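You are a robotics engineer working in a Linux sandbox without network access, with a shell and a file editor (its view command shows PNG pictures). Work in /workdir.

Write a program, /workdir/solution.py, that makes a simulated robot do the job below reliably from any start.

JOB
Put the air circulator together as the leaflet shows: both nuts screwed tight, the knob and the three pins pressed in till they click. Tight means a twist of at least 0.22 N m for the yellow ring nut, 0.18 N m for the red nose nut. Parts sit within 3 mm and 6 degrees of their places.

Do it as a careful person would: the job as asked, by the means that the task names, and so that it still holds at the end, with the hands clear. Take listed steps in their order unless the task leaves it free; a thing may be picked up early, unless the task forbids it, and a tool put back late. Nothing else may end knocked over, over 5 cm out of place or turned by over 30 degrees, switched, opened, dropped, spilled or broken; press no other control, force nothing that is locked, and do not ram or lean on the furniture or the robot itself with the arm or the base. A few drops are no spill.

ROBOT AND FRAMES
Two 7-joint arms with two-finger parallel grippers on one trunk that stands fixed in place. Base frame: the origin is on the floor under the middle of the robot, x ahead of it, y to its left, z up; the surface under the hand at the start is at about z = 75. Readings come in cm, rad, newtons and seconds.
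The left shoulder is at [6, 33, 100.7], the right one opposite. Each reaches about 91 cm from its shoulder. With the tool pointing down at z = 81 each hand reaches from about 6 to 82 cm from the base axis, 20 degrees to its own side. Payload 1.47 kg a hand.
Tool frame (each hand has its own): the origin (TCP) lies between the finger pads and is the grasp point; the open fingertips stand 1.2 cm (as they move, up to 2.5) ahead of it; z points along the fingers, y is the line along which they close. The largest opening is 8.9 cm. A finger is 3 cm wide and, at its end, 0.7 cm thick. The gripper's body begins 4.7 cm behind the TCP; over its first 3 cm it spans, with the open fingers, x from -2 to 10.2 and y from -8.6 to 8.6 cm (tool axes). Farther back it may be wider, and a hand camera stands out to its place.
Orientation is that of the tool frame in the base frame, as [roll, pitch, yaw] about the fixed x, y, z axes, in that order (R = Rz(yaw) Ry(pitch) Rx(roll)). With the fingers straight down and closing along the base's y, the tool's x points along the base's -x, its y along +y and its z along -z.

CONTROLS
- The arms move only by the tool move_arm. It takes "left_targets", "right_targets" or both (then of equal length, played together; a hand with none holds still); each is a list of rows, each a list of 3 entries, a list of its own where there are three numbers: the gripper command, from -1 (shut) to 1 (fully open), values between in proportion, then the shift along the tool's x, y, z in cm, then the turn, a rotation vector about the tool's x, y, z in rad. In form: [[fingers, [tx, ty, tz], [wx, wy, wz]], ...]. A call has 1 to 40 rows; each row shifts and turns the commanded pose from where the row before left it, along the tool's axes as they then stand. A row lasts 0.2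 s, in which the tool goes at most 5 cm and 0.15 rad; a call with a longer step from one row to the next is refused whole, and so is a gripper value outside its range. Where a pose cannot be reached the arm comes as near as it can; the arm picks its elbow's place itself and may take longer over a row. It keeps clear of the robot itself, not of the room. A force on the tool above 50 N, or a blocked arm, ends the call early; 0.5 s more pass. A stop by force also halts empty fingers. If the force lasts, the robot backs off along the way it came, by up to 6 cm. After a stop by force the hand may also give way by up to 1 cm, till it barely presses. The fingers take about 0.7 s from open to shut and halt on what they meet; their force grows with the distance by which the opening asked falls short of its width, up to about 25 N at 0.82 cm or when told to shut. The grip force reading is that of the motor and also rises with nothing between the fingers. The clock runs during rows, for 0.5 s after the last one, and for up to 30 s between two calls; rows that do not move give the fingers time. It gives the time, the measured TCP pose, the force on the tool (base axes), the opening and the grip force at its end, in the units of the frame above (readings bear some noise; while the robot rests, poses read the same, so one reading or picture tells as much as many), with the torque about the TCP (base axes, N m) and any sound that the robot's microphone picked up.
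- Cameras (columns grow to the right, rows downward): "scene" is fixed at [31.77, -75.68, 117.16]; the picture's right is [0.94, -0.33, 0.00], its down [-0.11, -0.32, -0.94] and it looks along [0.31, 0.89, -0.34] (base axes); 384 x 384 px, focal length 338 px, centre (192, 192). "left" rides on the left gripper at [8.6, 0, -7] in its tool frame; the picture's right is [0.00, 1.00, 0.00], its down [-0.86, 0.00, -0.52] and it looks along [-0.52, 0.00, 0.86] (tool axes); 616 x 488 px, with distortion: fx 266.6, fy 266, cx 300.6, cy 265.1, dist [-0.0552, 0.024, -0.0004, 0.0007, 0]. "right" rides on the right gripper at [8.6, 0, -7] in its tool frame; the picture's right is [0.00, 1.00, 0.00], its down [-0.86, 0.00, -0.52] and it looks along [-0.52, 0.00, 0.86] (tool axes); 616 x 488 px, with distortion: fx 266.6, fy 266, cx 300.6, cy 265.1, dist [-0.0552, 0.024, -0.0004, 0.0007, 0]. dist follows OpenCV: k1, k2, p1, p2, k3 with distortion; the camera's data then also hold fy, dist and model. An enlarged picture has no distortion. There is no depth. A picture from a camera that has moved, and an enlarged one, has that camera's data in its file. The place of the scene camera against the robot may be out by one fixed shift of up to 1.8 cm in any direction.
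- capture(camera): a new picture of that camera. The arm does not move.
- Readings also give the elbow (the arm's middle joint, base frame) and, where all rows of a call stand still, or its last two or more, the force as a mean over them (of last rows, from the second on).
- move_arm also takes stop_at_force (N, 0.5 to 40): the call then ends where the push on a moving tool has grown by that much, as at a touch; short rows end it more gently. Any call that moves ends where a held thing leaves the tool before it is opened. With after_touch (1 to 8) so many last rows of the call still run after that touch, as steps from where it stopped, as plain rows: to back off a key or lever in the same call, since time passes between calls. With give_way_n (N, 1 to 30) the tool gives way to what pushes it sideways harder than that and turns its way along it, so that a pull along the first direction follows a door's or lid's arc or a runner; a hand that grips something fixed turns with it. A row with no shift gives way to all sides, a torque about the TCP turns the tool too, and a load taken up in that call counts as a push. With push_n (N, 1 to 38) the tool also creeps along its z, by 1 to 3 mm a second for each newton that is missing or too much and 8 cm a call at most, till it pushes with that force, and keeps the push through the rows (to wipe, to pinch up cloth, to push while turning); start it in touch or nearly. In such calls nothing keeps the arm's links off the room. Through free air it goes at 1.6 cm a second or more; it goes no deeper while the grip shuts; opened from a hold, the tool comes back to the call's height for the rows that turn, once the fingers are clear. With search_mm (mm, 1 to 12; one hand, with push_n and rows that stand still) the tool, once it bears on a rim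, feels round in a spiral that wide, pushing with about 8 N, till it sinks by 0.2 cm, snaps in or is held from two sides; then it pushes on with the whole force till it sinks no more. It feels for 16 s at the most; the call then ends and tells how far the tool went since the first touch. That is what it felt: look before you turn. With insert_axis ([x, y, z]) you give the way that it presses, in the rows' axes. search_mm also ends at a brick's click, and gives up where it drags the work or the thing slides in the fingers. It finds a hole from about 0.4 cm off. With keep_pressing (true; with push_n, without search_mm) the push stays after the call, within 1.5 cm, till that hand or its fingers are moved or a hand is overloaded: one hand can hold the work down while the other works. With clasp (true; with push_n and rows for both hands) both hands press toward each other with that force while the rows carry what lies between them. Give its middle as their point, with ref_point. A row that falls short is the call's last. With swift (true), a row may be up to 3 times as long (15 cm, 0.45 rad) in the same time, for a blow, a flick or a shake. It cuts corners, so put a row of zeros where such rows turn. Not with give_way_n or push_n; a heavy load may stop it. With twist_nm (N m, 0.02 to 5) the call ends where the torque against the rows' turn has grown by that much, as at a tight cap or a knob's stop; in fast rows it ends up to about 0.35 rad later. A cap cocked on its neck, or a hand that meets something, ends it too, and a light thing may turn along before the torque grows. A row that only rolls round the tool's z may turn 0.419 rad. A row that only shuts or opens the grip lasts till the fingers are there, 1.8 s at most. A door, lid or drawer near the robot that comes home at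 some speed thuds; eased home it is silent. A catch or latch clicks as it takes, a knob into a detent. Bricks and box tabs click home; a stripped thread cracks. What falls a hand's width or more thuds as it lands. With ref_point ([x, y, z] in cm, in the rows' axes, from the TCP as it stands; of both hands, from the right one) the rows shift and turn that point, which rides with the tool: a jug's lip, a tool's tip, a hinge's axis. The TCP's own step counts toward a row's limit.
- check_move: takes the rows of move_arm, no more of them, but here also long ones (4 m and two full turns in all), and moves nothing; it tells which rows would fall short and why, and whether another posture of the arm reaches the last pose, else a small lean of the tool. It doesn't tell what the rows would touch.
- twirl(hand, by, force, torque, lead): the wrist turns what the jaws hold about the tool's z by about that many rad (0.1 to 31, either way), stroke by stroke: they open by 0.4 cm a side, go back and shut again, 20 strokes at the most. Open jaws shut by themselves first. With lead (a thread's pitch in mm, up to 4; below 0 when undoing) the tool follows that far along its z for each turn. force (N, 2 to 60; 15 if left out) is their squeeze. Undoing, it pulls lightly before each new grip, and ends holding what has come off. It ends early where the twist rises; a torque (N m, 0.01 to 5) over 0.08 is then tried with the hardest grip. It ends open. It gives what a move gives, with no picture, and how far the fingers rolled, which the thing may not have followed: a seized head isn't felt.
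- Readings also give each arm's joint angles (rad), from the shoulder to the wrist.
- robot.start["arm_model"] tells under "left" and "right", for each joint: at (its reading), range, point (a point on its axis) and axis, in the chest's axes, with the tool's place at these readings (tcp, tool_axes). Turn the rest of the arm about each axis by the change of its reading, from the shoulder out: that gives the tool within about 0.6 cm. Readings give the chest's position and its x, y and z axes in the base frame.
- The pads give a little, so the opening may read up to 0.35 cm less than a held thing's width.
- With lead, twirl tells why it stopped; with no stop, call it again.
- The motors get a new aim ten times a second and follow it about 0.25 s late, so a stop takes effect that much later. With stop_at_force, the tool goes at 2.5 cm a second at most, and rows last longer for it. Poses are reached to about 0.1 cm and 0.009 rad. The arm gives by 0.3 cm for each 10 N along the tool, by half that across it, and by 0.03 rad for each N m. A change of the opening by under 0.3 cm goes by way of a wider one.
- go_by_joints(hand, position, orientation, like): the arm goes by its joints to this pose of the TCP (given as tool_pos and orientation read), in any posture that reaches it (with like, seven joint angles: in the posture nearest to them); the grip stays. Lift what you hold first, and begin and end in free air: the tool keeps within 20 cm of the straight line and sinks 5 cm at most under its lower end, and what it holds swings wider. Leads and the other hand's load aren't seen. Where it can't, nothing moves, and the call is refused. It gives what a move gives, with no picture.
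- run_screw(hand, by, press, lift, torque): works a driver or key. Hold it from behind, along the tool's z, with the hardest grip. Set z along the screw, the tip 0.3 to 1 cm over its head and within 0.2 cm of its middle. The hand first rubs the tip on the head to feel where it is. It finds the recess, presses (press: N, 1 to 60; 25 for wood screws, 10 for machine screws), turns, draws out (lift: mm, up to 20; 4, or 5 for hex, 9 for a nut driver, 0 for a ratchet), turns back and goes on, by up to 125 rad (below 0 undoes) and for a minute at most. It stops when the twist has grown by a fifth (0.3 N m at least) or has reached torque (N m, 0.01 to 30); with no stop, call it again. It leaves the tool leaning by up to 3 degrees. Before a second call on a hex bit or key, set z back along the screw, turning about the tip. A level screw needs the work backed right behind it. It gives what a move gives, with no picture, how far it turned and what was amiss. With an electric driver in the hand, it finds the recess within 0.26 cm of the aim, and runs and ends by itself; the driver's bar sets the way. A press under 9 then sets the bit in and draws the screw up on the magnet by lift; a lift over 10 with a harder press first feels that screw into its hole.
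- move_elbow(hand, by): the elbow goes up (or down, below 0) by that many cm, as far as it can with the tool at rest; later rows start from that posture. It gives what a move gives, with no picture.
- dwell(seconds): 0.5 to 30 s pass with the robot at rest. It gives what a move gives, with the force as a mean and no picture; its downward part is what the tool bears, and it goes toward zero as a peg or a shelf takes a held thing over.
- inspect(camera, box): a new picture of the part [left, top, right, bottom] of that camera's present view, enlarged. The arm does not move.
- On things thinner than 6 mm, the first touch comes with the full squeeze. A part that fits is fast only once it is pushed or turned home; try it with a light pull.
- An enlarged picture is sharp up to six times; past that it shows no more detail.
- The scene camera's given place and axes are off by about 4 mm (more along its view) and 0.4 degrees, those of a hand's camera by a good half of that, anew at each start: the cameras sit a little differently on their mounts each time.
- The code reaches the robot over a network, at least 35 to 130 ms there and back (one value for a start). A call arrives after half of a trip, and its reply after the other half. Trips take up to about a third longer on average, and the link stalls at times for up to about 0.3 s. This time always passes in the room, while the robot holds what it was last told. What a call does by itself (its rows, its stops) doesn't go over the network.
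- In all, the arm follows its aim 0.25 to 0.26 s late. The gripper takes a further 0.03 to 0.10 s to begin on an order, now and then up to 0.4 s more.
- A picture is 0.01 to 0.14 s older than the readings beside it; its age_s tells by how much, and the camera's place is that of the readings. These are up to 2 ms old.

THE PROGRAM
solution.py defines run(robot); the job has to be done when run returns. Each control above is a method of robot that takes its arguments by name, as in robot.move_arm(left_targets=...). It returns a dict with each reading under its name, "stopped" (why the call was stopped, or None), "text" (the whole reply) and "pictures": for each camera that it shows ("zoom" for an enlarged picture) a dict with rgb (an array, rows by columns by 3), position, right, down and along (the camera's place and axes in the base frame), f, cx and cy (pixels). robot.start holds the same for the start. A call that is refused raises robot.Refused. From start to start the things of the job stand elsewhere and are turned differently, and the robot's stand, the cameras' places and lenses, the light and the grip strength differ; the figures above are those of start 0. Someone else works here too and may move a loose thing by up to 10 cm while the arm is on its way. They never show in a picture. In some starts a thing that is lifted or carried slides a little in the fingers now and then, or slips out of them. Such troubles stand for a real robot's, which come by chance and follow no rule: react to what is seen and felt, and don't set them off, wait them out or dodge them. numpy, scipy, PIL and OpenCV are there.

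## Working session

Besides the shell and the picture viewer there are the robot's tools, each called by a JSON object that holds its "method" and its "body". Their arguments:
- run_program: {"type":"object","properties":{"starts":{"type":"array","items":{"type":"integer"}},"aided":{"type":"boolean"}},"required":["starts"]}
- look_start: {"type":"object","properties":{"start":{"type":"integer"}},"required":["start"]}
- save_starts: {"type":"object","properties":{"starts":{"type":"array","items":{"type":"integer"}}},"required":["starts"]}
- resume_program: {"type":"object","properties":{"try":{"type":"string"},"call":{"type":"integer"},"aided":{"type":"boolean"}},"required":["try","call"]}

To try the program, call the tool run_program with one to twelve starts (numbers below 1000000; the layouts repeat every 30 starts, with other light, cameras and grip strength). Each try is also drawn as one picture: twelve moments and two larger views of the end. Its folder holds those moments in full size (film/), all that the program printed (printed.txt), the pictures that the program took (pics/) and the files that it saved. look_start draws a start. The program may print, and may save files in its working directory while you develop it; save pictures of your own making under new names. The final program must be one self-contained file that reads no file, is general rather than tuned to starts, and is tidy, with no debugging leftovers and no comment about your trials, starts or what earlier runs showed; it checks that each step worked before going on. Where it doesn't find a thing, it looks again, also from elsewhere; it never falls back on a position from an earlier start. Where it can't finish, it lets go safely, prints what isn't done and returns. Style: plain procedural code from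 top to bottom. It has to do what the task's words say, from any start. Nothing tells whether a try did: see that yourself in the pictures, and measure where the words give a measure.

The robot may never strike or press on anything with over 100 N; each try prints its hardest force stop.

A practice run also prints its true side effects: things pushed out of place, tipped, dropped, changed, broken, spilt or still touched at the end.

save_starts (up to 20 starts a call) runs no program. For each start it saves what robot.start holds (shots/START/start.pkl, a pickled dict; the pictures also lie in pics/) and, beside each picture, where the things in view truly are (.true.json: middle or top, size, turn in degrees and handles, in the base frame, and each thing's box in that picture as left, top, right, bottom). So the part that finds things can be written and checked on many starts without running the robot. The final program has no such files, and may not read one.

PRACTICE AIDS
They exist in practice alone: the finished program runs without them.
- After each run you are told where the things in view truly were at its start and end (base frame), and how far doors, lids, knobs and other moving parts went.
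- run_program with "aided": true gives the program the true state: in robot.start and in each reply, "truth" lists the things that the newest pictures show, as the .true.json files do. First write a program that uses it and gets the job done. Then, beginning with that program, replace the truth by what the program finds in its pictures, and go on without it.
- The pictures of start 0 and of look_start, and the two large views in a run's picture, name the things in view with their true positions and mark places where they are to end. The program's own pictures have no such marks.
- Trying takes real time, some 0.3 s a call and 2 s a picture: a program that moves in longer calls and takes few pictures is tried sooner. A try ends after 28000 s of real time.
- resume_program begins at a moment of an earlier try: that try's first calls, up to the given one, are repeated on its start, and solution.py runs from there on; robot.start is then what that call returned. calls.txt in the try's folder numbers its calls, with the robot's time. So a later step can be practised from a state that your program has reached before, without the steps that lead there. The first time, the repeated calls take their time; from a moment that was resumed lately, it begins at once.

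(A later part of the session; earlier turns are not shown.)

```bash
cd /workdir && cat runs/019_start0/log.txt | cut -c1-220 | head -150
```

```text
   1    2.9      go_by l 0  [ 35.97  41.98 108.  ] F [ 0.7 -0.5 -0.1] w 8.88  
   2    6.3      go_by r 0  [ 35.96 -42.02 107.99] F [-0.1 -0.3 -0.4] w 8.84  
   3    7.9      move_ l 5  [ 50.42  32.25 104.69] F [ 0.  -0.5 -0.2] w 8.88  
   5   10.9      move_ l 7  [ 47.46   8.01 104.45] F [-0.5 -0.3 -0.2] w 8.88  
   7   14.6      move_ l 10  [ 36.49  41.95 107.73] F [ 0.3  0.6 -0.1] w 8.88  
   9   16.5      move_ r 5  [ 50.   -31.99 105.03] F [-0.3 -0.1  0. ] w 8.84  
  11   18.7      move_ r 7  [ 47.95  -8.28 104.14] F [ 0.4 -0.1  0. ] w 8.84  
  13   22.1      move_ r 9  [ 36.19 -41.83 107.79] F [1.  0.3 0.4] w 8.84  
  14   22.1 fingers [ 0.    0.17 -0.4 ] 0.95
  14   22.1 fingers [-0.2   0.27  0.14] 0.95
  14   22.1   chart imp:51/34=1.07 rea:71/34=0.81 fro:71/-19=0.87,85/9=0.21,49/55=0.15 rin:48/49=1.00 nos:50/-18=0.92 kno:58/-13=0.87 pin:59/-31=0.84,57/-22=0.78,49/-5=0.73
  14   22.1 > look_at_fan
  15   34.0      move_ l 17  [ 62.89   9.85 101.37] F [-0.1 -0.2 -0.1] w 8.88  
  17   38.3      move_ l 17  [53.41 14.78 97.61] F [-0.1  0.1  0. ] w 8.88  
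  18   38.3   fit#1 track_fan base score 0.53 [66.88 10.94 75.78] moved [-0.19 -0.03 -0.12] tilt 0.0 yaw -0.4 | err [-0.12 -0.06 -0.12] yaw 0 tilt 0
  18   38.3 < look_at_fan ..
  18   38.3 ===== knob 0
  18   38.3 > find_part knob [54.71 11.01 77.78] 0
  19   43.1      move_ l 15  [ 35.98  42.16 107.77] F [-0.4  0.5 -0.7] w 8.88  
  21   43.1   chart imp:51/34=1.08 rea:70/34=0.85,87/14=0.22,83/-16=0.15 fro:72/-19=0.82,84/12=0.31 rin:48/50=1.00 nos:50/-18=0.91 kno:58/-13=0.86,69/24=0.18 pin:57/-22=0.83,59/-31=0.82,49/-5=0.81,59/-32=0.21
  22   51.1      move_ r 20  [ 49.49 -12.25  84.79] F [-0.5  0.9 -0.4] w 8.84  
  24   55.5      move_ r 18  [ 57.54 -13.89  88.01] F [-0.6 -0.5  0.4] w 8.84  
  25   55.5   fit#2 measure_part knob score 0.53 [ 58.22 -13.26  75.96] moved [ 0.22 -0.07  0.17] tilt 0.2 yaw 0.1 | err [0.01 0.14 0.06] yaw 18 tilt 0
  25   55.5   fit#3 measure_part knob score 0.52 [ 58.23 -13.26  75.97] moved [ 0.24 -0.07  0.88] tilt 0.9 yaw 179.9 | err [0.02 0.14 0.07] yaw 18 tilt 0
  25   55.5 < find_part [ 58.22 -13.26  75.78]
  25   55.5   plan knob R+0 grip [0.   0.   3.11] roll -0.6>0.0 stretch 48>58
  25   55.5 > pick_up right knob [ 58.22 -13.26  75.78] [0.   0.   3.11]
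  26   65.3      move_ r 12  [ 58.07 -13.34  82.28] F [ 0.  -0.5 -0.2] w 4.55  
  27   65.3   fit#4 pick_up knob score 0.70 [ 58.22 -13.37  75.81] moved [ 0.   -0.12  0.02] tilt 0.0 yaw 0.1 | err [ 0.02  0.03 -0.09] yaw 18 tilt 0
  28   66.4      move_ r 1 stop=5 [ 58.26 -13.29  82.48] F [-0.4  0.3 -0.1] w 4.55  
  29   68.6      move_ r 8 stop=5 [ 58.26 -13.55  78.78] F [ 0.3 -0.6 -0.1] w 4.55  
  30   69.5      move_ r 1 stop=5 [ 58.25 -13.3   79.05] F [-0.1 -0.7  0.7] w 4.55  
  31   70.3      move_ r 1 stop=5 [ 58.16 -13.27  78.82] F [-0.1 -0.1 -0.8] w 4.55  
  32   71.1      move_ r 1 stop=5 [ 58.25 -13.46  78.94] F [ 0.2 -0.6 -1.1] w 4.55  
  33   72.2      move_ r 1  [ 58.24 -13.44  78.94] F [-0.4  0.3  0.3] w 2.69  
  34   73.6      move_ r 4 stop=9 [ 58.19 -13.32  80.38] F [-0.4  0.   0.6] w 2.69  
  34   73.6 < pick_up [-0.04  0.    3.16]
  34   73.6 > insert right knob [-0.04  0.    3.16] [54.71 11.01 77.78]
  35   76.8      move_ r 12  [54.79 10.93 83.85] F [-0.2  0.  -0.9] w 2.69  
  36   76.8   fit#5 measure_in_hand knob score 0.75 [54.76 10.96 80.78] moved [0.01 0.05 0.08] tilt 0.5 yaw -135.5 | err [-0.04  0.05 -0.02] yaw 77 tilt 0
  37   78.4      move_ r 3 stop=5 [54.92 10.97 82.33] F [ 0.5 -0.1  0.4] w 2.69  
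  38   79.2      move_ r 1 stop=5 [54.71 11.05 82.32] F [ 0.  -0.1 -0.4] w 2.69  
  39   80.0      move_ r 1 stop=5 [54.63 10.97 82.31] F [ 1.  -0.2 -0.6] w 2.69  
  40   80.9      move_ r 1 stop=5 [54.71 11.05 82.27] F [-1.   0.7  0.1] w 2.69  
  41   81.7      move_ r 1 stop=5 [54.8  11.02 82.47] F [0.  0.  0.4] w 2.69  
  42   82.6      move_ r 1 stop=5 [54.69 10.94 82.4 ] F [ 0.1  0.4 -0.6] w 2.69  
  43   83.5      move_ r 1 stop=5 [54.71 11.07 82.36] F [ 0.   0.7 -0.5] w 2.69  
  44   84.9      move_ r 5 stop=3 [54.87 11.1  81.74] F [0.6 0.3 0.2] w 2.69 stopped in row 4 (right hand): the force on the tool changed by as much as was asked; the commanded pose now l 
  45   87.6      move_ r 5 push=24 sear=4 [54.85 11.07 80.85] F [ 1.8 -0.5 -2.1] w 2.69 stopped in row 5 (right hand): it sank and bears again, or is held from two sides; the commanded pose is now t ['the right tool went
  45   87.6 < insert True
  46   88.6      move_ r 1  [54.85 11.07 80.86] F [-0.9  0.3 -1.4] w 3.57  
  47   90.8      move_ r 7 stop=12 [55.   11.09 83.68] F [-0.7  0.4  0.2] w 3.57  
  47   90.8 > inspect_seat knob 0
  47   90.8 > look_at_fan
  48   96.3      move_ r 24  [ 36.11 -42.15 108.12] F [-0.5 -0.3 -0.4] w 3.57  
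  49   97.7      move_ r 1  [ 36.12 -42.14 108.11] F [-0.2 -0.9  0. ] w 8.83  
  50  102.3      move_ l 20  [52.69  9.35 97.65] F [-0.4 -0.3 -0.3] w 8.88  
  52  106.8      move_ l 18  [ 63.35  10.   101.1 ] F [-0.3  0.4 -0.9] w 8.88  
  53  106.8   fit#6 track_fan base score 0.54 [66.8  10.99 75.82] moved [-0.07  0.05  0.03] tilt 0.0 yaw 0.2 | err [-0.2  -0.01 -0.08] yaw 0 tilt 0
  53  106.8 < look_at_fan ..
  53  106.8   fit#7 inspect_seat knob score 0.73 [54.69 11.01 78.14] moved [0.05 0.05 0.32] tilt 1.4 yaw 0.2 | err [-0.09 -0.01  0.24] yaw 76 tilt 0
  53  106.8 < inspect_seat ([54.69 11.01 78.14], False)
  53  106.8   plan knob L+0 grip [ 0.64 -0.64  3.11] roll -0.4>-0.4 stretch 48>47
  53  106.8 > pick_up left knob [54.69 11.01 78.14] [ 0.64 -0.64  3.11]
  54  112.3      move_ l 11  [55.74 10.72 84.82] F [0.  0.2 0.5] w 4.51  
  55  112.3   fit#8 pick_up knob score 0.65 [54.78 10.85 78.12] moved [ 0.1  -0.15 -0.02] tilt 1.4 yaw 0.2 | err [ 0.   -0.16  0.22] yaw 76 tilt 0
  56  113.8      move_ l 2 stop=5 [55.35  9.91 84.63] F [ 0.6  0.1 -0.4] w 4.51  
  57  114.8      move_ l 1 stop=5 [55.57 10.21 84.69] F [-0.2 -0.4  1.2] w 4.51  
  58  116.8      move_ l 7 stop=5 [55.44  9.99 81.13] F [-0.6  0.1  0.5] w 4.51  
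  59  117.7      move_ l 1 stop=5 [55.39 10.19 81.29] F [-0.1 -0.3 -1.5] w 4.51  
  60  118.7      move_ l 1  [55.48 10.24 81.33] F [2.2 1.1 0.3] w 2.68  
  61  120.2      move_ l 4 stop=9 [55.39 10.21 82.71] F [1.  0.8 0.5] w 2.68  ['heard: pop']
  61  120.2 < pick_up [-0.84 -0.    3.22]
  61  120.2 > insert left knob [-0.84 -0.    3.22] [54.63 10.95 77.82]
  62  121.0      move_ l 1  [55.2  10.4  83.86] F [0.  1.  0.3] w 2.68  
  63  121.0   fit#9 measure_in_hand knob score 0.75 [54.47 11.01 80.45] moved [-0.12  0.01 -0.19] tilt 1.5 yaw 135.1 | err [-0.05 -0.08 -0.05] yaw 76 tilt 1
  64  122.6      move_ l 3 stop=5 [55.4  10.31 82.66] F [0.4 0.3 1. ] w 2.68  
  65  124.4      move_ l 5 stop=3 [55.47 10.28 81.33] F [ 1.4 -0.9 -1.8] w 2.68 stopped in row 5 (left hand): the force on the tool changed by as much as was asked; the commanded pose now li ['heard: snap']
  66  135.0      move_ l 5 push=24 sear=4 [55.68 10.14 80.57] F [-0.4 -0.5  0.2] w 2.62 stopped in row 5 (left hand): it sank and bears again, or is held from two sides; the commanded pose is now th ['the left tool went 
  66  135.0 < insert True
  67  136.0      move_ l 1  [55.67 10.14 80.57] F [ 0.1  0.  -0.1] w 3.52  
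  68  138.1      move_ l 7 stop=12 [55.67 10.12 83.38] F [ 0.1  0.1 -0.3] w 3.52  
  68  138.1 > inspect_seat knob 0
  68  138.1 > look_at_fan
  69  141.8      move_ l 15  [52.71 12.04 97.47] F [0.  0.1 0.1] w 8.9  
  71  146.0      move_ l 17  [ 62.91   9.74 101.13] F [ 0.2 -0.1  0.7] w 8.9  
  72  146.0   fit#10 track_fan base score 0.54 [66.76 10.99 75.8 ] moved [-0.05  0.   -0.01] tilt 0.0 yaw 0.3 | err [-0.24 -0.01 -0.1 ] yaw 0 tilt 0
  72  146.0 < look_at_fan ..
  72  146.0   fit#11 inspect_seat knob score 0.77 [54.64 10.96 78.12] moved [0.05 0.03 0.32] tilt 0.7 yaw 0.2 | err [-0.15 -0.03  0.22] yaw 75 tilt 0
  72  146.0 < inspect_seat ([54.64 10.96 78.12], False)
  72  146.0   plan knob L+0 grip [ 0.64 -0.64  3.11] roll -0.4>-0.3 stretch 47>47
  72  146.0 > pick_up left knob [54.64 10.96 78.12] [ 0.64 -0.64  3.11]
  73  151.7      move_ l 11  [55.36 10.32 84.62] F [0.7 0.5 0. ] w 4.47  
  74  151.7   fit#12 pick_up knob score 0.70 [54.73 10.82 78.1 ] moved [ 0.09 -0.14 -0.02] tilt 0.7 yaw 0.2 | err [-0.06 -0.18  0.2 ] yaw 75 tilt 0
  75  154.0      move_ l 7 stop=5 [55.57 10.25 81.28] F [ 0.  -0.3  0.5] w 4.47  
  76  154.9      move_ l 1 stop=5 [55.34 10.14 81.25] F [-0.1  0.6  0.3] w 4.47  
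  77  156.1      move_ l 1  [55.47 10.28 81.31] F [ 1.6  1.8 -0.1] w 2.67  
  78  157.3      move_ l 4 stop=9 [55.47 10.26 81.29] F [ 1.4  0.3 -4.4] w 2.67 stopped in row 3 (left hand): the force on the tool changed by as much as was asked; the commanded pose now li 
  79  158.4      move_ l 1  [55.43 10.15 81.4 ] F [-0.2 -1.  -0.6] w 4.45  
  80  160.9      move_ l 9 stop=12 [55.43 10.22 84.86] F [ 0.3 -0.1  0.3] w 4.45  
  80  160.9 < pick_up None
  80  160.9 > find_part knob [54.59 10.94 77.8 ] 3
  81  165.3      move_ l 18  [ 36.21  42.   108.22] F [ 0.1  0.1 -0.8] w 4.45  
  82  166.7      move_ l 1  [ 36.22  41.99 108.23] F [-0.1  0.8  1. ] w 8.89  
  84  166.7   chart imp:51/34=1.09 rea:70/34=0.86,87/14=0.23,85/-12=0.17 fro:71/-19=0.83,84/10=0.34 rin:48/50=0.99 nos:50/-18=0.91 kno:69/24=0.20 pin:57/-22=0.86,49/-5=0.82,59/-31=0.82
  85  173.3      move_ l 17  [68.72 24.54 88.35] F [1.2 0.  0.2] w 8.89  
  87  177.5      move_ l 17  [60.42 25.   85.28] F [-0.6 -0.4 -0.2] w 8.89  
  88  177.5   fit#13 measure_part knob score 0.08 [69.29 24.31 76.43] moved [0.21 0.34 0.62] tilt 4.1 yaw -0.2 | err [14.63 13.45 -1.47] yaw 75 tilt 0
  88  177.5   fit#14 measure_part knob score 0.14 [70.08 24.84 76.33] moved [1.   0.87 1.22] tilt 84.1 yaw 178.6 | err [14.51 14.03 -1.57] yaw 75 tilt 0
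  89  188.2      move_ l 17  [ 35.82  42.23 107.79] F [ 0.5  0.1 -0.7] w 8.89  
  90  189.8      move_ l 5  [ 50.06  31.99 104.91] F [0.7 0.9 0.8] w 8.89  
  92  192.7      move_ l 7  [ 48.09   8.01 104.55] F [ 0.3 -0.3  0.4] w 8.89  
  94  195.8      move_ l 7  [ 60.05  23.75 104.11] F [ 0.6 -0.2  0.2] w 8.89  
  96  199.5      move_ l 14  [ 51.81   3.92 103.82] F [ 0.3  0.9 -0.3] w 8.89  
  98  202.5      move_ l 11  [ 35.87  41.94 107.8 ] F [-0.1 -0.1  0.5] w 8.89  
 100  204.3      move_ r 5  [ 50.25 -32.14 105.14] F [ 0.6  0.4 -0.4] w 8.83  
 102  206.8      move_ r 7  [ 47.84  -7.78 103.8 ] F [ 0.3 -0.2 -0.9] w 8.83  
 104  209.7      move_ r 7  [ 59.87 -24.   104.09] F [-0.4  0.2  0.2] w 8.83  
 106  213.3      move_ r 14  [ 52.21  -4.09 103.98] F [-0.1  0.5 -0.8] w 8.83  
 108  217.1      move_ r 11  [ 35.82 -42.02 107.87] F [ 0.1 -0.8  0.3] w 8.83  
 109  217.1   chart imp:51/34=1.06 rea:71/34=0.82 fro:71/-19=0.88,86/12=0.21,48/55=0.16 rin:48/50=1.00 nos:50/-18=0.96 kno: pin:59/-31=0.85,49/-5=0.78,57/-22=0.76
 109  217.1 < find_part None
 109  217.1 > find_part knob [54.59 10.94 77.8 ] 4
 111  217.1   chart imp:51/34=1.08 rea:70/34=0.87,87/14=0.26,85/-13=0.19 fro:72/-19=0.84,84/11=0.33 rin:48/50=1.00 nos:50/-18=0.91 kno:69/24=0.19 pin:57/-22=0.87,49/-5=0.82,59/-31=0.81,59/-32=0.19
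 112  229.8      move_ l 17  [60.37 24.79 84.95] F [-0.4 -0.4 -0.5] w 8.89  
 114  234.8      move_ l 17  [69.09 23.35 88.83] F [-0.5 -0.4 -0.5] w 8.89  
 115  234.8   fit#15 measure_part knob score 0.06 [69.03 22.92 76.03] moved [-0.15 -0.78  0.23] tilt 2.3 yaw 0.1 | err [14.34 12.05 -1.87] yaw 75 tilt 0
 115  234.8   fit#16 measure_part knob score 0.14 [68.   22.75 76.68] moved [-1.18 -0.94  1.57] tilt 86.2 yaw -3.5 | err [14.16 11.74 -1.22] yaw 75 tilt 0
 116  246.5      move_ l 25  [ 36.13  41.99 108.07] F [0.3 0.  0.4] w 8.89  
 117  248.3      move_ l 5  [ 49.88  32.03 104.92] F [ 0.2 -0.2  0.5] w 8.89  
 119  250.5      move_ l 7  [ 48.1    7.76 104.1 ] F [ 0.1 -0.4  0.3] w 8.89  
 121  252.9      move_ l 7  [ 60.02  24.38 104.14] F [-1.   0.5  0.4] w 8.89  
 123  256.6      move_ l 14  [ 52.23   3.69 103.77] F [-0.2  0.5 -0.8] w 8.89  
 125  259.9      move_ l 11  [ 36.01  41.78 107.94] F [-0.4  0.4  0. ] w 8.89  
 127  261.8      move_ r 5  [ 49.89 -32.19 105.13] F [ 1.  -0.3  0.2] w 8.83  
 129  264.0      move_ r 7  [ 47.55  -7.72 103.96] F [0.2 0.  0.4] w 8.83  
 131  266.3      move_ r 7  [ 60.32 -24.02 104.09] F [-0.3  0.1 -0.8] w 8.83  
 133  270.0      move_ r 14  [ 52.35  -4.07 104.  ] F [ 0.4  0.7 -0.1] w 8.83  
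 135  273.2      move_ r 11  [ 36.02 -42.05 108.19] F [-0.4  0.  -0.3] w 8.83  
 136  273.2   chart imp:51/34=1.06 rea:71/34=0.83 fro:72/-19=0.88,86/13=0.22,48/55=0.16 rin:48/50=1.00 nos:50/-18=0.96 kno: pin:59/-31=0.85,49/-5=0.77,57/-22=0.71
 136  273.2 < find_part None
 136  273.2 > find_part knob [54.59 10.94 77.8 ] 5
 138  273.2   chart imp:51/34=1.08 rea:70/34=0.85,87/14=0.26,81/-18=0.17 fro:71/-19=0.84,84/12=0.31 rin:48/50=1.00 nos:50/-18=0.91 kno:69/24=0.18 pin:49/-5=0.86,57/-22=0.83,59/-31=0.77
 139  285.6      move_ l 17  [61.97 29.2  85.16] F [-0.1  0.   0.7] w 8.89  
 141  290.0      move_ l 18  [68.49 23.13 88.51] F [ 0.2 -0.2  0.1] w 8.89  
 142  290.0   fit#17 measure_part knob score 0.08 [69.36 23.44 75.73] moved [ 0.21 -0.44 -0.08] tilt 5.2 yaw -0.1 | err [14.64 12.61 -2.17] yaw 75 tilt 0
 142  290.0   fit#18 measure_part knob score 0.19 [68.71 23.51 76.44] moved [-0.45 -0.37  1.34] tilt 85.7 yaw 57.9 | err [14.28 13.44 -1.46] yaw 75 tilt 0
 143  300.8      move_ l 22  [ 35.92  42.24 108.17] F [0.  0.4 0.8] w 8.89  
 144  302.4      move_ l 5  [ 49.85  32.03 105.05] F [-0.6 -1.1  0.1] w 8.89  
 146  304.6      move_ l 7  [ 48.2    7.84 104.25] F [-1.4 -1.3  0.7] w 8.89  
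```

```bash
cd /workdir && sed -n 1,420p dev/main.py
```

```text
"""Puts the air circulator together in the order of its leaflet.

The hand cameras chart the table by colour; wire models fitted to the edges in close pictures then give each pose.
For every part a hand and a grip are chosen that suit both the place where it lies and its seat. The part is measured
again in the hand, fitted by touch, and looked at once it is let go.

Lengths are in cm. A pose is a pair (position, rotation matrix). A part has its origin in the middle of its foot and
its z along its axis; a guard has an ear on its x. The base has its origin under the shaft and its knob towards -x.
"""
import cv2
import numpy as np
from numpy.linalg import norm
from scipy.spatial.transform import Rotation

SIDES = {'left': 1, 'right': -1}
ZERO = np.zeros(3)
UP = np.array([0., 0., 1.])
UPRIGHT = np.eye(3)
FLIP = np.diag([1., -1., -1.])
BOARD_THICKNESS = 0.9
EARS = [10.07 * np.array([np.cos(a), np.sin(a), 0]) for a in np.radians([120, 0, -120])]
STEM = np.array([-12.17, 0, 0])

# size, height: bounding cylinder. width, band: thickness and heights of what the fingers take, rim: its distance from
# the axis. floors: heights for the fingertips. seat: height of the foot over what carries it. entry, hover: heights
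# over the seat of the first contact and of free air. push: N. thread, twist: way down and final twist of a nut.
PARTS = {
    'knob': dict(size=1.4, height=1.75, width=2.7, band=(0, 1.5), floors=(0.3, 0.6),
                 seat=2.0, entry=1.15, hover=2.8, push=24, snaps=True),
    'rear guard': dict(size=11.3, height=4.55, width=0.45, band=(3.2, 4.55), floors=(3.3,), rim=8.82,
                       seat=9.0, entry=1.6, hover=8.2, push=0),
    'ring nut': dict(size=2.3, height=1.4, width=4.45, band=(0, 1.35), floors=(0.2,),
                     seat=10.0, entry=0.6, hover=7.2, push=8, thread=0.7, twist=0.33),
    'impeller': dict(size=7.6, height=2.95, width=3.65, band=(1.5, 2.95), floors=(1.75,),
                     seat=11.2, entry=4.3, hover=6.0, push=8),
    'nose nut': dict(size=1.5, height=1.9, width=2.9, band=(0, 1.45), floors=(0.3, 0.6),
                     seat=14.9, entry=0.6, hover=2.3, push=8, thread=0.7, twist=0.3),
    'front guard': dict(size=11.3, height=5.45, width=4.35, band=(3.9, 5.35), floors=(4.1,),
                        seat=4.2, entry=0.4, hover=2.5, push=8),
    'pin': dict(size=0.8, height=2.6, width=1.58, band=(1.06, 2.45), floors=(0.2, 0.7, 1.25, 1.6),
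                seat=-0.42, entry=1.15, hover=3.0, push=18, snaps=True),
}
STEPS = [(name, 0) for name in PARTS] + [('pin', 1), ('pin', 2)]
GUARDS = ('rear guard', 'front guard')

# What the hands must miss on the fan, as upright tubes: x, y, inner radius, outer radius, top.
TUBES = {
    'base': [(0, 0, 0, 10, 0.8), (0, 0, 0, 4.2, 9.4), (0, 0, 0, 1.2, 11.2), (0, 0, 0, 0.35, 15.5), (0, -5, 0, 2.2, 8),
             (0, 5, 0, 2.2, 8), (-11.7, 0, 0, 3.2, 2), (-13.6, -1.95, 0, 1.5, 2), (-13.6, 1.95, 0, 1.5, 2)],
    'knob': [(0, 0, 0, 1.4, 1.75)],
    'rear guard': [(0, 0, 6, 9.05, 4.55)] + [(x, y, 0, 1.2, 4.55) for x, y, _ in EARS],
    'ring nut': [(0, 0, 0, 2.3, 1.4)],
    'impeller': [(0, 0, 0, 7.6, 1.6), (0, 0, 0, 1.9, 3)],
    'nose nut': [(0, 0, 0, 1.5, 1.9)],
    'front guard': [(0, 0, 0, r, z) for r, z in ((9.05, 1.15), (8.8, 1.7), (8.4, 2.3), (7.8, 3), (7.1, 4), (2.2, 5.5))]
                   + [(x, y, 0, 1.15, 0.72) for x, y, _ in EARS],
    'pin': [(0, 0, 0, 0.8, 2.6)],
}

# Tones (log red/green, log blue/green, brightness) relative to the green of the board.
COLOURS = {
    'green': [(0, 0, 0), (0, 0, -0.2)],
    'wood': [(0.44, -0.16, 0.02), (0.41, -0.14, 0.09), (0.47, -0.2, -0.15)],
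    'rack': [(0.35, -0.16, 0.19)],
    'floor': [(0.27, 0.03, 0.15)],
    'pale': [(0.2, 0.14, 0.27), (0.2, 0.14, 0.1)],
    'black': [(0.2, 0.13, -0.12), (0.19, 0.12, -0.45)],
    'blue': [(-0.17, 0.41, 0.06), (0.05, 0.31, 0.19), (-0.17, 0.41, -0.2)],
    'red': [(0.94, 0, -0.15), (0.78, 0.08, 0.09), (0.58, 0.12, 0.2), (0.7, -0.02, 0)],
    'orange': [(0.72, -0.6, -0.1), (0.66, -0.43, 0.04), (0.58, -0.25, 0.13)],
    'yellow': [(0.4, -0.77, 0), (0.38, -0.52, 0.15), (0.32, -0.36, 0.24)],
}
CELL = 0.25
GRID = np.stack(np.meshgrid(np.arange(25, 110, CELL), np.arange(-80, 80, CELL), indexing='ij'), -1)
SCAN = np.linspace(-1, 1, 41)
SPINS = np.radians(np.arange(0, 360, 15))
LONGEST_STRETCH = 64.3
UPRIGHT_REACH = 68

# Poses of the left hand as x, y, z, azimuth, lean; the right hand mirrors them.
REST = (36, 42, 108, -0.6, 0.8)
SURVEY = [(50, 32, 105, 0, 0.56), (48, 8, 104, -0.1, 0.8)]
SECOND_SURVEY = [(60, 24, 104, -1.05, 0.52), (52, 4, 104, 0.87, 0.44)]

world = {}


# ---------------------------------------------------------------- geometry

def unit(v):
    return v / (norm(v, axis=-1, keepdims=True) + 1e-9)


def turn(v):
    v = np.asarray(v, float)
    return Rotation.from_rotvec(v.reshape(-1, 3)).as_matrix().reshape(v.shape + (3,))


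def yawed(angle):
    return turn(np.multiply.outer(angle, UP))


def rotvec(R):
    return Rotation.from_matrix(R).as_rotvec()


def wrap(angle):
    return (angle + np.pi) % (2 * np.pi) - np.pi


def tilt(R):
    return np.arccos(np.clip(R[2, 2], -1, 1))


def heading(R):
    return np.arctan2(R[1, 0], R[0, 0])


def leaning(azimuth, lean):
    """Tool orientation with the camera towards the azimuth and the fingers leaning that way from straight down."""
    return yawed(azimuth) @ turn(np.multiply.outer(lean, [0, -1, 0])) @ FLIP


def carry(pose, point):
    return pose[0] + (pose[1] @ np.asarray(point, float)[..., None])[..., 0]


def compose(a, b):
    return carry(a, b[0]), a[1] @ b[1]


def inverse(pose):
    return -pose[1].T @ pose[0], pose[1].T


def raised(pose, by):
    return pose[0] + by * UP, pose[1]


def cell(points):
    index = np.round((np.asarray(points)[..., :2] - GRID[0, 0]) / CELL).astype(int)
    return tuple(np.clip(index[..., k], 0, GRID.shape[k] - 1) for k in (0, 1))


# ---------------------------------------------------------------- wire models: rows of a point and its tangent

def line(a, b, count):
    a, b = np.array(a, float), np.array(b, float)
    return np.c_[np.linspace(a, b, count), np.tile(unit(b - a), (count, 1))]


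def circle(radius, z, count, x=0, y=0):
    a = np.arange(count) * 2 * np.pi / count
    return np.c_[x + radius * np.cos(a), y + radius * np.sin(a), 0 * a + z, -np.sin(a), np.cos(a), 0 * a]


def ear_circles(radius, z, count):
    return [circle(radius, z, count, x, y) for x, y, _ in EARS]


def lathe(*profile):
    return np.vstack([circle(radius, z, 48)[:, :3] for radius, z in profile])


FINGER = np.vstack([line([1.1, 4.44, 1.13], [-1.1, 4.45, 1.13], 14), line([-1.3, 4.37, 0.93], [-1.3, 4.36, -2.07], 14),
                    line([1.52, 4.69, 1.03], [1.52, 5.04, 1.03], 10), line([1.45, 5.2, 0.93], [1.45, 5.2, 0.23], 6),
                    line([1, 5.6, -0.07], [1, 5.64, -2.07], 14)])
TONGUE = np.array([(x, side * y, z) for side in (-1, 1) for x, y, z in (
    (-14.85, 2.9, 0.1), (-14.6, 3.17, 0.1), (-9.5, 3.17, 0.1), (-14.85, 2.9, 1.75), (-14.6, 3.17, 1.75),
    (-9.5, 3.17, 1.75), (-14.6, 2.9, 2), (-9.5, 2.9, 2))])

# lines: edges seen from above. solids: convex bodies, the nearest first, with the number of points on each outline.
MODELS = {
    'fingers': dict(middle=0, lines=[FINGER * [1, 1, -1, 1, 1, -1], FINGER * [1, -1, -1, 1, -1, -1]]),
    'base': dict(middle=4, lines=[circle(4.1, 8.9, 50), circle(1.2, 10.55, 20)],
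                 solids=[(TONGUE, 70), (lathe((9.98, 0.1), (9.98, 0.8)), 70)]),
    'shaft': dict(middle=14, lines=[circle(0.27, 15.5, 20)], solids=[(lathe((0.31, 14.2), (0.31, 15.45)), 50)]),
    'knob': dict(middle=0.9, lines=[circle(1.2, 1.72, 30)], solids=[(lathe((1.35, 0), (1.35, 1.5), (1.2, 1.72)), 70)]),
    'rear guard': dict(middle=2, lines=[circle(9.02, 4.55, 80), circle(8.62, 4.55, 40), circle(1.44, 0.28, 30),
                                        circle(2.99, 0.28, 40), circle(4.21, 0.28, 30)]
                       + ear_circles(1.16, 4.54, 20) + ear_circles(0.33, 4.54, 12)),
    'ring nut': dict(middle=0.7, lines=[circle(1.43, 1.39, 40)], solids=[(lathe((2.27, -0.05), (2.27, 1.33)), 70)]),
    'impeller': dict(middle=3, lines=[circle(1.89, 2.92, 60), circle(0.4, 2.95, 30)]),
    'nose nut': dict(middle=1, lines=[circle(1.1, 1.88, 30)],
                     solids=[(lathe((1.46, -0.05), (1.46, 1.4), (1.1, 1.88)), 70)]),
    'front guard': dict(middle=2, lines=[circle(7.03, 3.25, 30)] + ear_circles(1.12, 0.72, 20)
                        + ear_circles(0.44, 0.72, 12),
                        solids=[(lathe((2.19, 3.9), (2.19, 5.39)), 50), (lathe((9.02, 0.4), (9.02, 1.1)), 80)]),
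    'pin': dict(middle=1.85, lines=[circle(0.7, 2.58, 20)],
                solids=[(lathe((0.79, 1.06), (0.79, 2.42), (0.7, 2.58)), 60),
                        (lathe((0.17, 0), (0.3, 0.4), (0.3, 1.05)), 30)]),
}


# ---------------------------------------------------------------- the robot and its shape

def call(control, **arguments):
    reply = getattr(world['robot'], control)(**arguments)
    if 'left_tool_pos' in reply:
        world['readings'] = reply
    return reply


def reading(hand, name):
    return np.array(world['readings'][f'{hand}_{name}'], float)


def tool(hand):
    return reading(hand, 'tool_pos'), Rotation.from_euler('xyz', reading(hand, 'orientation')).as_matrix()


def station(hand, x, y, z, azimuth, lean):
    return np.array([x, y * SIDES[hand], z], float), leaning(azimuth * SIDES[hand], lean)


def bearing(hand, points):
    way = points - world['shoulders'][hand]
    return np.arctan2(way[..., 1], way[..., 0])


def span(hand, points):
    return norm(points[..., :2] - world['shoulders'][hand][:2], axis=-1)


def nearest_hand(point):
    return min(SIDES, key=lambda hand: span(hand, point))


def stretch(hand, pose):
    """Distance from the shoulder to the wrist joint."""
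    z = pose[1][..., 2]
    way = pose[0] - 24.7 * z - world['shoulders'][hand]
    return np.hypot((way * z).sum(-1), norm(np.cross(way, z), axis=-1) - 7.6)


def swing_and_roll(hand, pose):
    """Splits an orientation into the swing of the fingers from straight down and the roll from the arm's bearing."""
    z = pose[1][..., 2]
    swing = unit(np.cross(z, UP)) * np.arccos(np.clip(-z[..., 2:], -1, 1))
    plumb = turn(-swing) @ pose[1]
    return swing, wrap(np.arctan2(plumb[..., 1, 0], plumb[..., 0, 0]) - bearing(hand, pose[0]))


def fingertip(width):
    """How far the fingertips stand ahead of the TCP at this opening."""
    return np.sqrt(5.5 ** 2 - (width / 2 - 0.9) ** 2) - 2.974


def knuckle(width):
    return np.array([0, 5.2 + 0.36 * width, 1.9 * fingertip(width) - 9])


def gripper(width):
    """Balls (x, y, z, radius) in the tool frame that cover the hand, its camera and the wrist."""
    half, end = width / 2, fingertip(width)
    side = [(x, half + y, end - back, 0) for x in np.linspace(-1.5, 1.5, 5)
            for y, back in ((0, 0), (0.7, 0), (0, 1), (1.2, 1.2), (1.2, 3))]
    side += [(*point, 1.3) for point in np.linspace([0, half + 1.2, end - 4], knuckle(width) - [0, 0.7, 0], 3)]
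    side += [(0.4, 3, -7.3, 2.9), (0, 2, -12, 4.1)]
    middle = [(0.4, 0, -7.3, 2.9), (-4, 0, -9, 2.3), (-4, 0, -11, 2.3), (9.2, 0, -8.2, 2.8), (6, 0, -11, 2.2),
              (0, 0, -17, 5), (0, 0, -25, 6.5)]
    return np.vstack([side, np.array(side) * [1, -1, 1, 1], middle])


def arm(hand, poses, balls):
    """Middles and radii of the balls at each of the poses, with two more for the forearm."""
    p, R = poses
    wrist = p - 24.7 * R[..., 2]
    forearm = wrist[..., None, :] + unit(world['shoulders'][hand] - wrist)[..., None, :] * [[8], [18]]
    middles = p[..., None, :] + balls[:, :3] @ np.swapaxes(R, -1, -2)
    return np.concatenate([middles, forearm], -2).astype(np.float32), np.r_[balls[:, 3], 6.5, 6].astype(np.float32)


# ---------------------------------------------------------------- what stands in the way

def fan_tubes(base):
    for name, pose in [('base', (ZERO, UPRIGHT))] + world['fitted']:
        for x, y, inner, outer, top in TUBES[name]:
            x, y, top = carry(compose(base, pose), (x, y, top))
            yield x, y, inner, outer, top


def obstacles(points):
    """Yields for each obstacle its level distance from the points and the height of its top."""
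    tubes = [(p[0], p[1], 0, PARTS[name]['size'], p[2] + PARTS[name]['height']) for name, p in world['loose']]
    for x, y, inner, outer, top in np.float32(tubes + list(fan_tubes(world['base']))):
        r = np.hypot(points[..., 0] - x, points[..., 1] - y)
        yield np.maximum(np.maximum(inner - r, r - outer), 0), top
    cells = cell(points)
    for distance, height in world['areas']:
        yield distance[cells], world['level'] + height


def awkwardness(hand, poses, balls, lift=0):
    """A cost for each tool pose; infinite where the arm would touch something or can't reach it, also when lifted."""
    longest = np.maximum(stretch(hand, poses), stretch(hand, raised(poses, lift)))
    roll = abs(swing_and_roll(hand, poses)[1])
    resting = station(next(other for other in SIDES if other != hand), *REST)[0]
    apart = np.minimum(*[norm(poses[0] - back * poses[1][..., 2] - resting, axis=-1) for back in (5, 22)])
    possible = (longest < LONGEST_STRETCH) & (stretch(hand, poses) > 24) & (roll < 2.5) & (apart > 20)
    cost = np.where(possible, 0.015 * np.maximum(longest - 57, 0) ** 2 + 0.08 * roll ** 2, np.inf)
    points, radii = arm(hand, (poses[0][possible], poses[1][possible]), balls)
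    for distance, top in obstacles(points):
        gap = (np.hypot(distance, np.maximum(points[..., 2] - top, 0)) - radii).min(-1)
        cost[possible] += np.where(gap > 0.08, 1.2 * np.exp(-abs(gap) / 0.6), np.inf)
    return cost


def headroom(hand, poses, balls):
    """How far each pose has to be raised to pass over everything with room to spare."""
    points, radii = arm(hand, poses, balls)
    bottoms = points[..., 2] - radii
    lift = (world['level'] + 6.5 - bottoms).max(-1)
    for distance, top in obstacles(points):
        lift = np.maximum(lift, np.where(distance < radii + 2, top + 2 - bottoms, -99).max(-1))
    return lift


# ---------------------------------------------------------------- moving

def play(hand, steps, **options):
    rows = [[world['fingers'][hand], np.asarray(shift).tolist(), np.asarray(spin).tolist()] for shift, spin in steps]
    return call('move_arm', **{hand + '_targets': rows}, **options)


def set_fingers(hand, width):
    world['fingers'][hand] = float(np.clip(width / 8.9 * 2 - 1, -1, 1))


def work_fingers(hand, width):
    set_fingers(hand, width)
    play(hand, [(ZERO, ZERO)])


def holds(hand, width):
    return max(width - 0.45, 0.2) < reading(hand, 'grip_width') < width + 0.45


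def glide(hand, poses, step=4., **options):
    """Moves the tool in straight lines through the poses; tells whether nothing stopped it."""
    p, R = tool(hand)
    steps = []
    for q, Q in poses:
        spin = rotvec(R.T @ Q)
        count = int(max(norm(q - p) / step, norm(spin) / 0.145)) + 1
        for _ in range(count):
            steps.append((R.T @ (q - p) / count, spin / count))
            R = R @ turn(spin / count)
        p = q
    return not any(play(hand, steps[first:first + 40], **options)['stopped'] for first in range(0, len(steps), 40))


def feel(hand, shift, force):
    """Moves slowly by the shift; tells whether the tool got there without meeting that force."""
    p, R = tool(hand)
    return glide(hand, [(p + shift, R)], step=0.4, stop_at_force=force)


def settle(hand, goal, point=ZERO, within=0.05):
    """Corrects the tool until this point of its frame is where the goal wants it."""
    for _ in range(7):
        miss = carry(goal, point) - carry(tool(hand), point)
        if norm(miss[:2]) < within and abs(miss[2]) < 0.12 and norm(rotvec(goal[1].T @ tool(hand)[1])) < 0.012:
            return True
        if not glide(hand, [goal], step=0.5, stop_at_force=5):
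            return False
    return norm(carry(goal, point) - carry(tool(hand), point)) < 0.3


def route(hand, goal, balls):
    """Poses from here to the goal: straight up, over everything in the way, and straight down."""
    here = tool(hand)
    (swing, roll), (last_swing, last_roll) = swing_and_roll(hand, here), swing_and_roll(hand, goal)
    wrist = SIDES[hand] * reading(hand, 'joint angles')[6]
    roll = wrist + wrap(roll - wrist)
    turning = abs(last_roll - roll) + norm(last_swing - swing)
    if norm(goal[0][:2] - here[0][:2]) < 0.6 and turning < 0.06:
        return [goal]
    share = np.linspace(0, 1, int(max(norm(goal[0] - here[0]) / 3, turning / 0.12)) + 2)
    p = here[0] + np.outer(share, goal[0] - here[0])
    R = turn(swing + np.outer(share, last_swing - swing)) @ leaning(
        bearing(hand, p) + roll + share * (last_roll - roll), 0)
    for _ in range(3):
        excess = np.maximum(stretch(hand, (p, R)) - LONGEST_STRETCH, 0)[1:-1, None]
        p[1:-1, :2] += excess * unit(world['shoulders'][hand][:2] - p[1:-1, :2])
        needed = p[:, 2] + np.maximum(headroom(hand, (p, R), balls), 0)
        p[:, 2] = (needed - 1.5 * np.maximum(abs(np.subtract.outer(range(len(p)), range(len(p)))) - 1, 0)).max(1)
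        p[[0, -1], 2] = needed[[0, -1]]
    return list(zip(p, R)) + [goal]


def travel(hand, goal, load=()):
    """Takes the hand, with the balls of its load, through free air to the goal; tells whether it arrived."""
    balls = np.vstack([gripper(max(reading(hand, 'grip_width'), 4.45 * (world['fingers'][hand] + 1))), *load])
    for _ in range(3):
        if not glide(hand, route(hand, goal, balls)):
            return False
        if norm(tool(hand)[0] - goal[0]) < 0.6 and norm(rotvec(goal[1].T @ tool(hand)[1])) < 0.05:
            return True
    return False


def take_rest_posture(hand):
    p, R = station(hand, *REST)
    call('go_by_joints', hand=hand, position=p.tolist(), orientation=Rotation.from_matrix(R).as_euler('xyz').tolist(),
         like=[-SIDES[hand] * float(bearing(hand, p)), 0.2, 0, 1.7, 0, 1.3, -0.6])


def park(*hands):
    for hand in hands:
        rest = station(hand, *REST)
        if norm(tool(hand)[0] - rest[0]) > 1:
            travel(hand, rest)
        if reading(hand, 'grip_width') < 8.5:
            work_fingers(hand, 8.9)


def make_way(hand):
    park(*[other for other in SIDES if other != hand])
```

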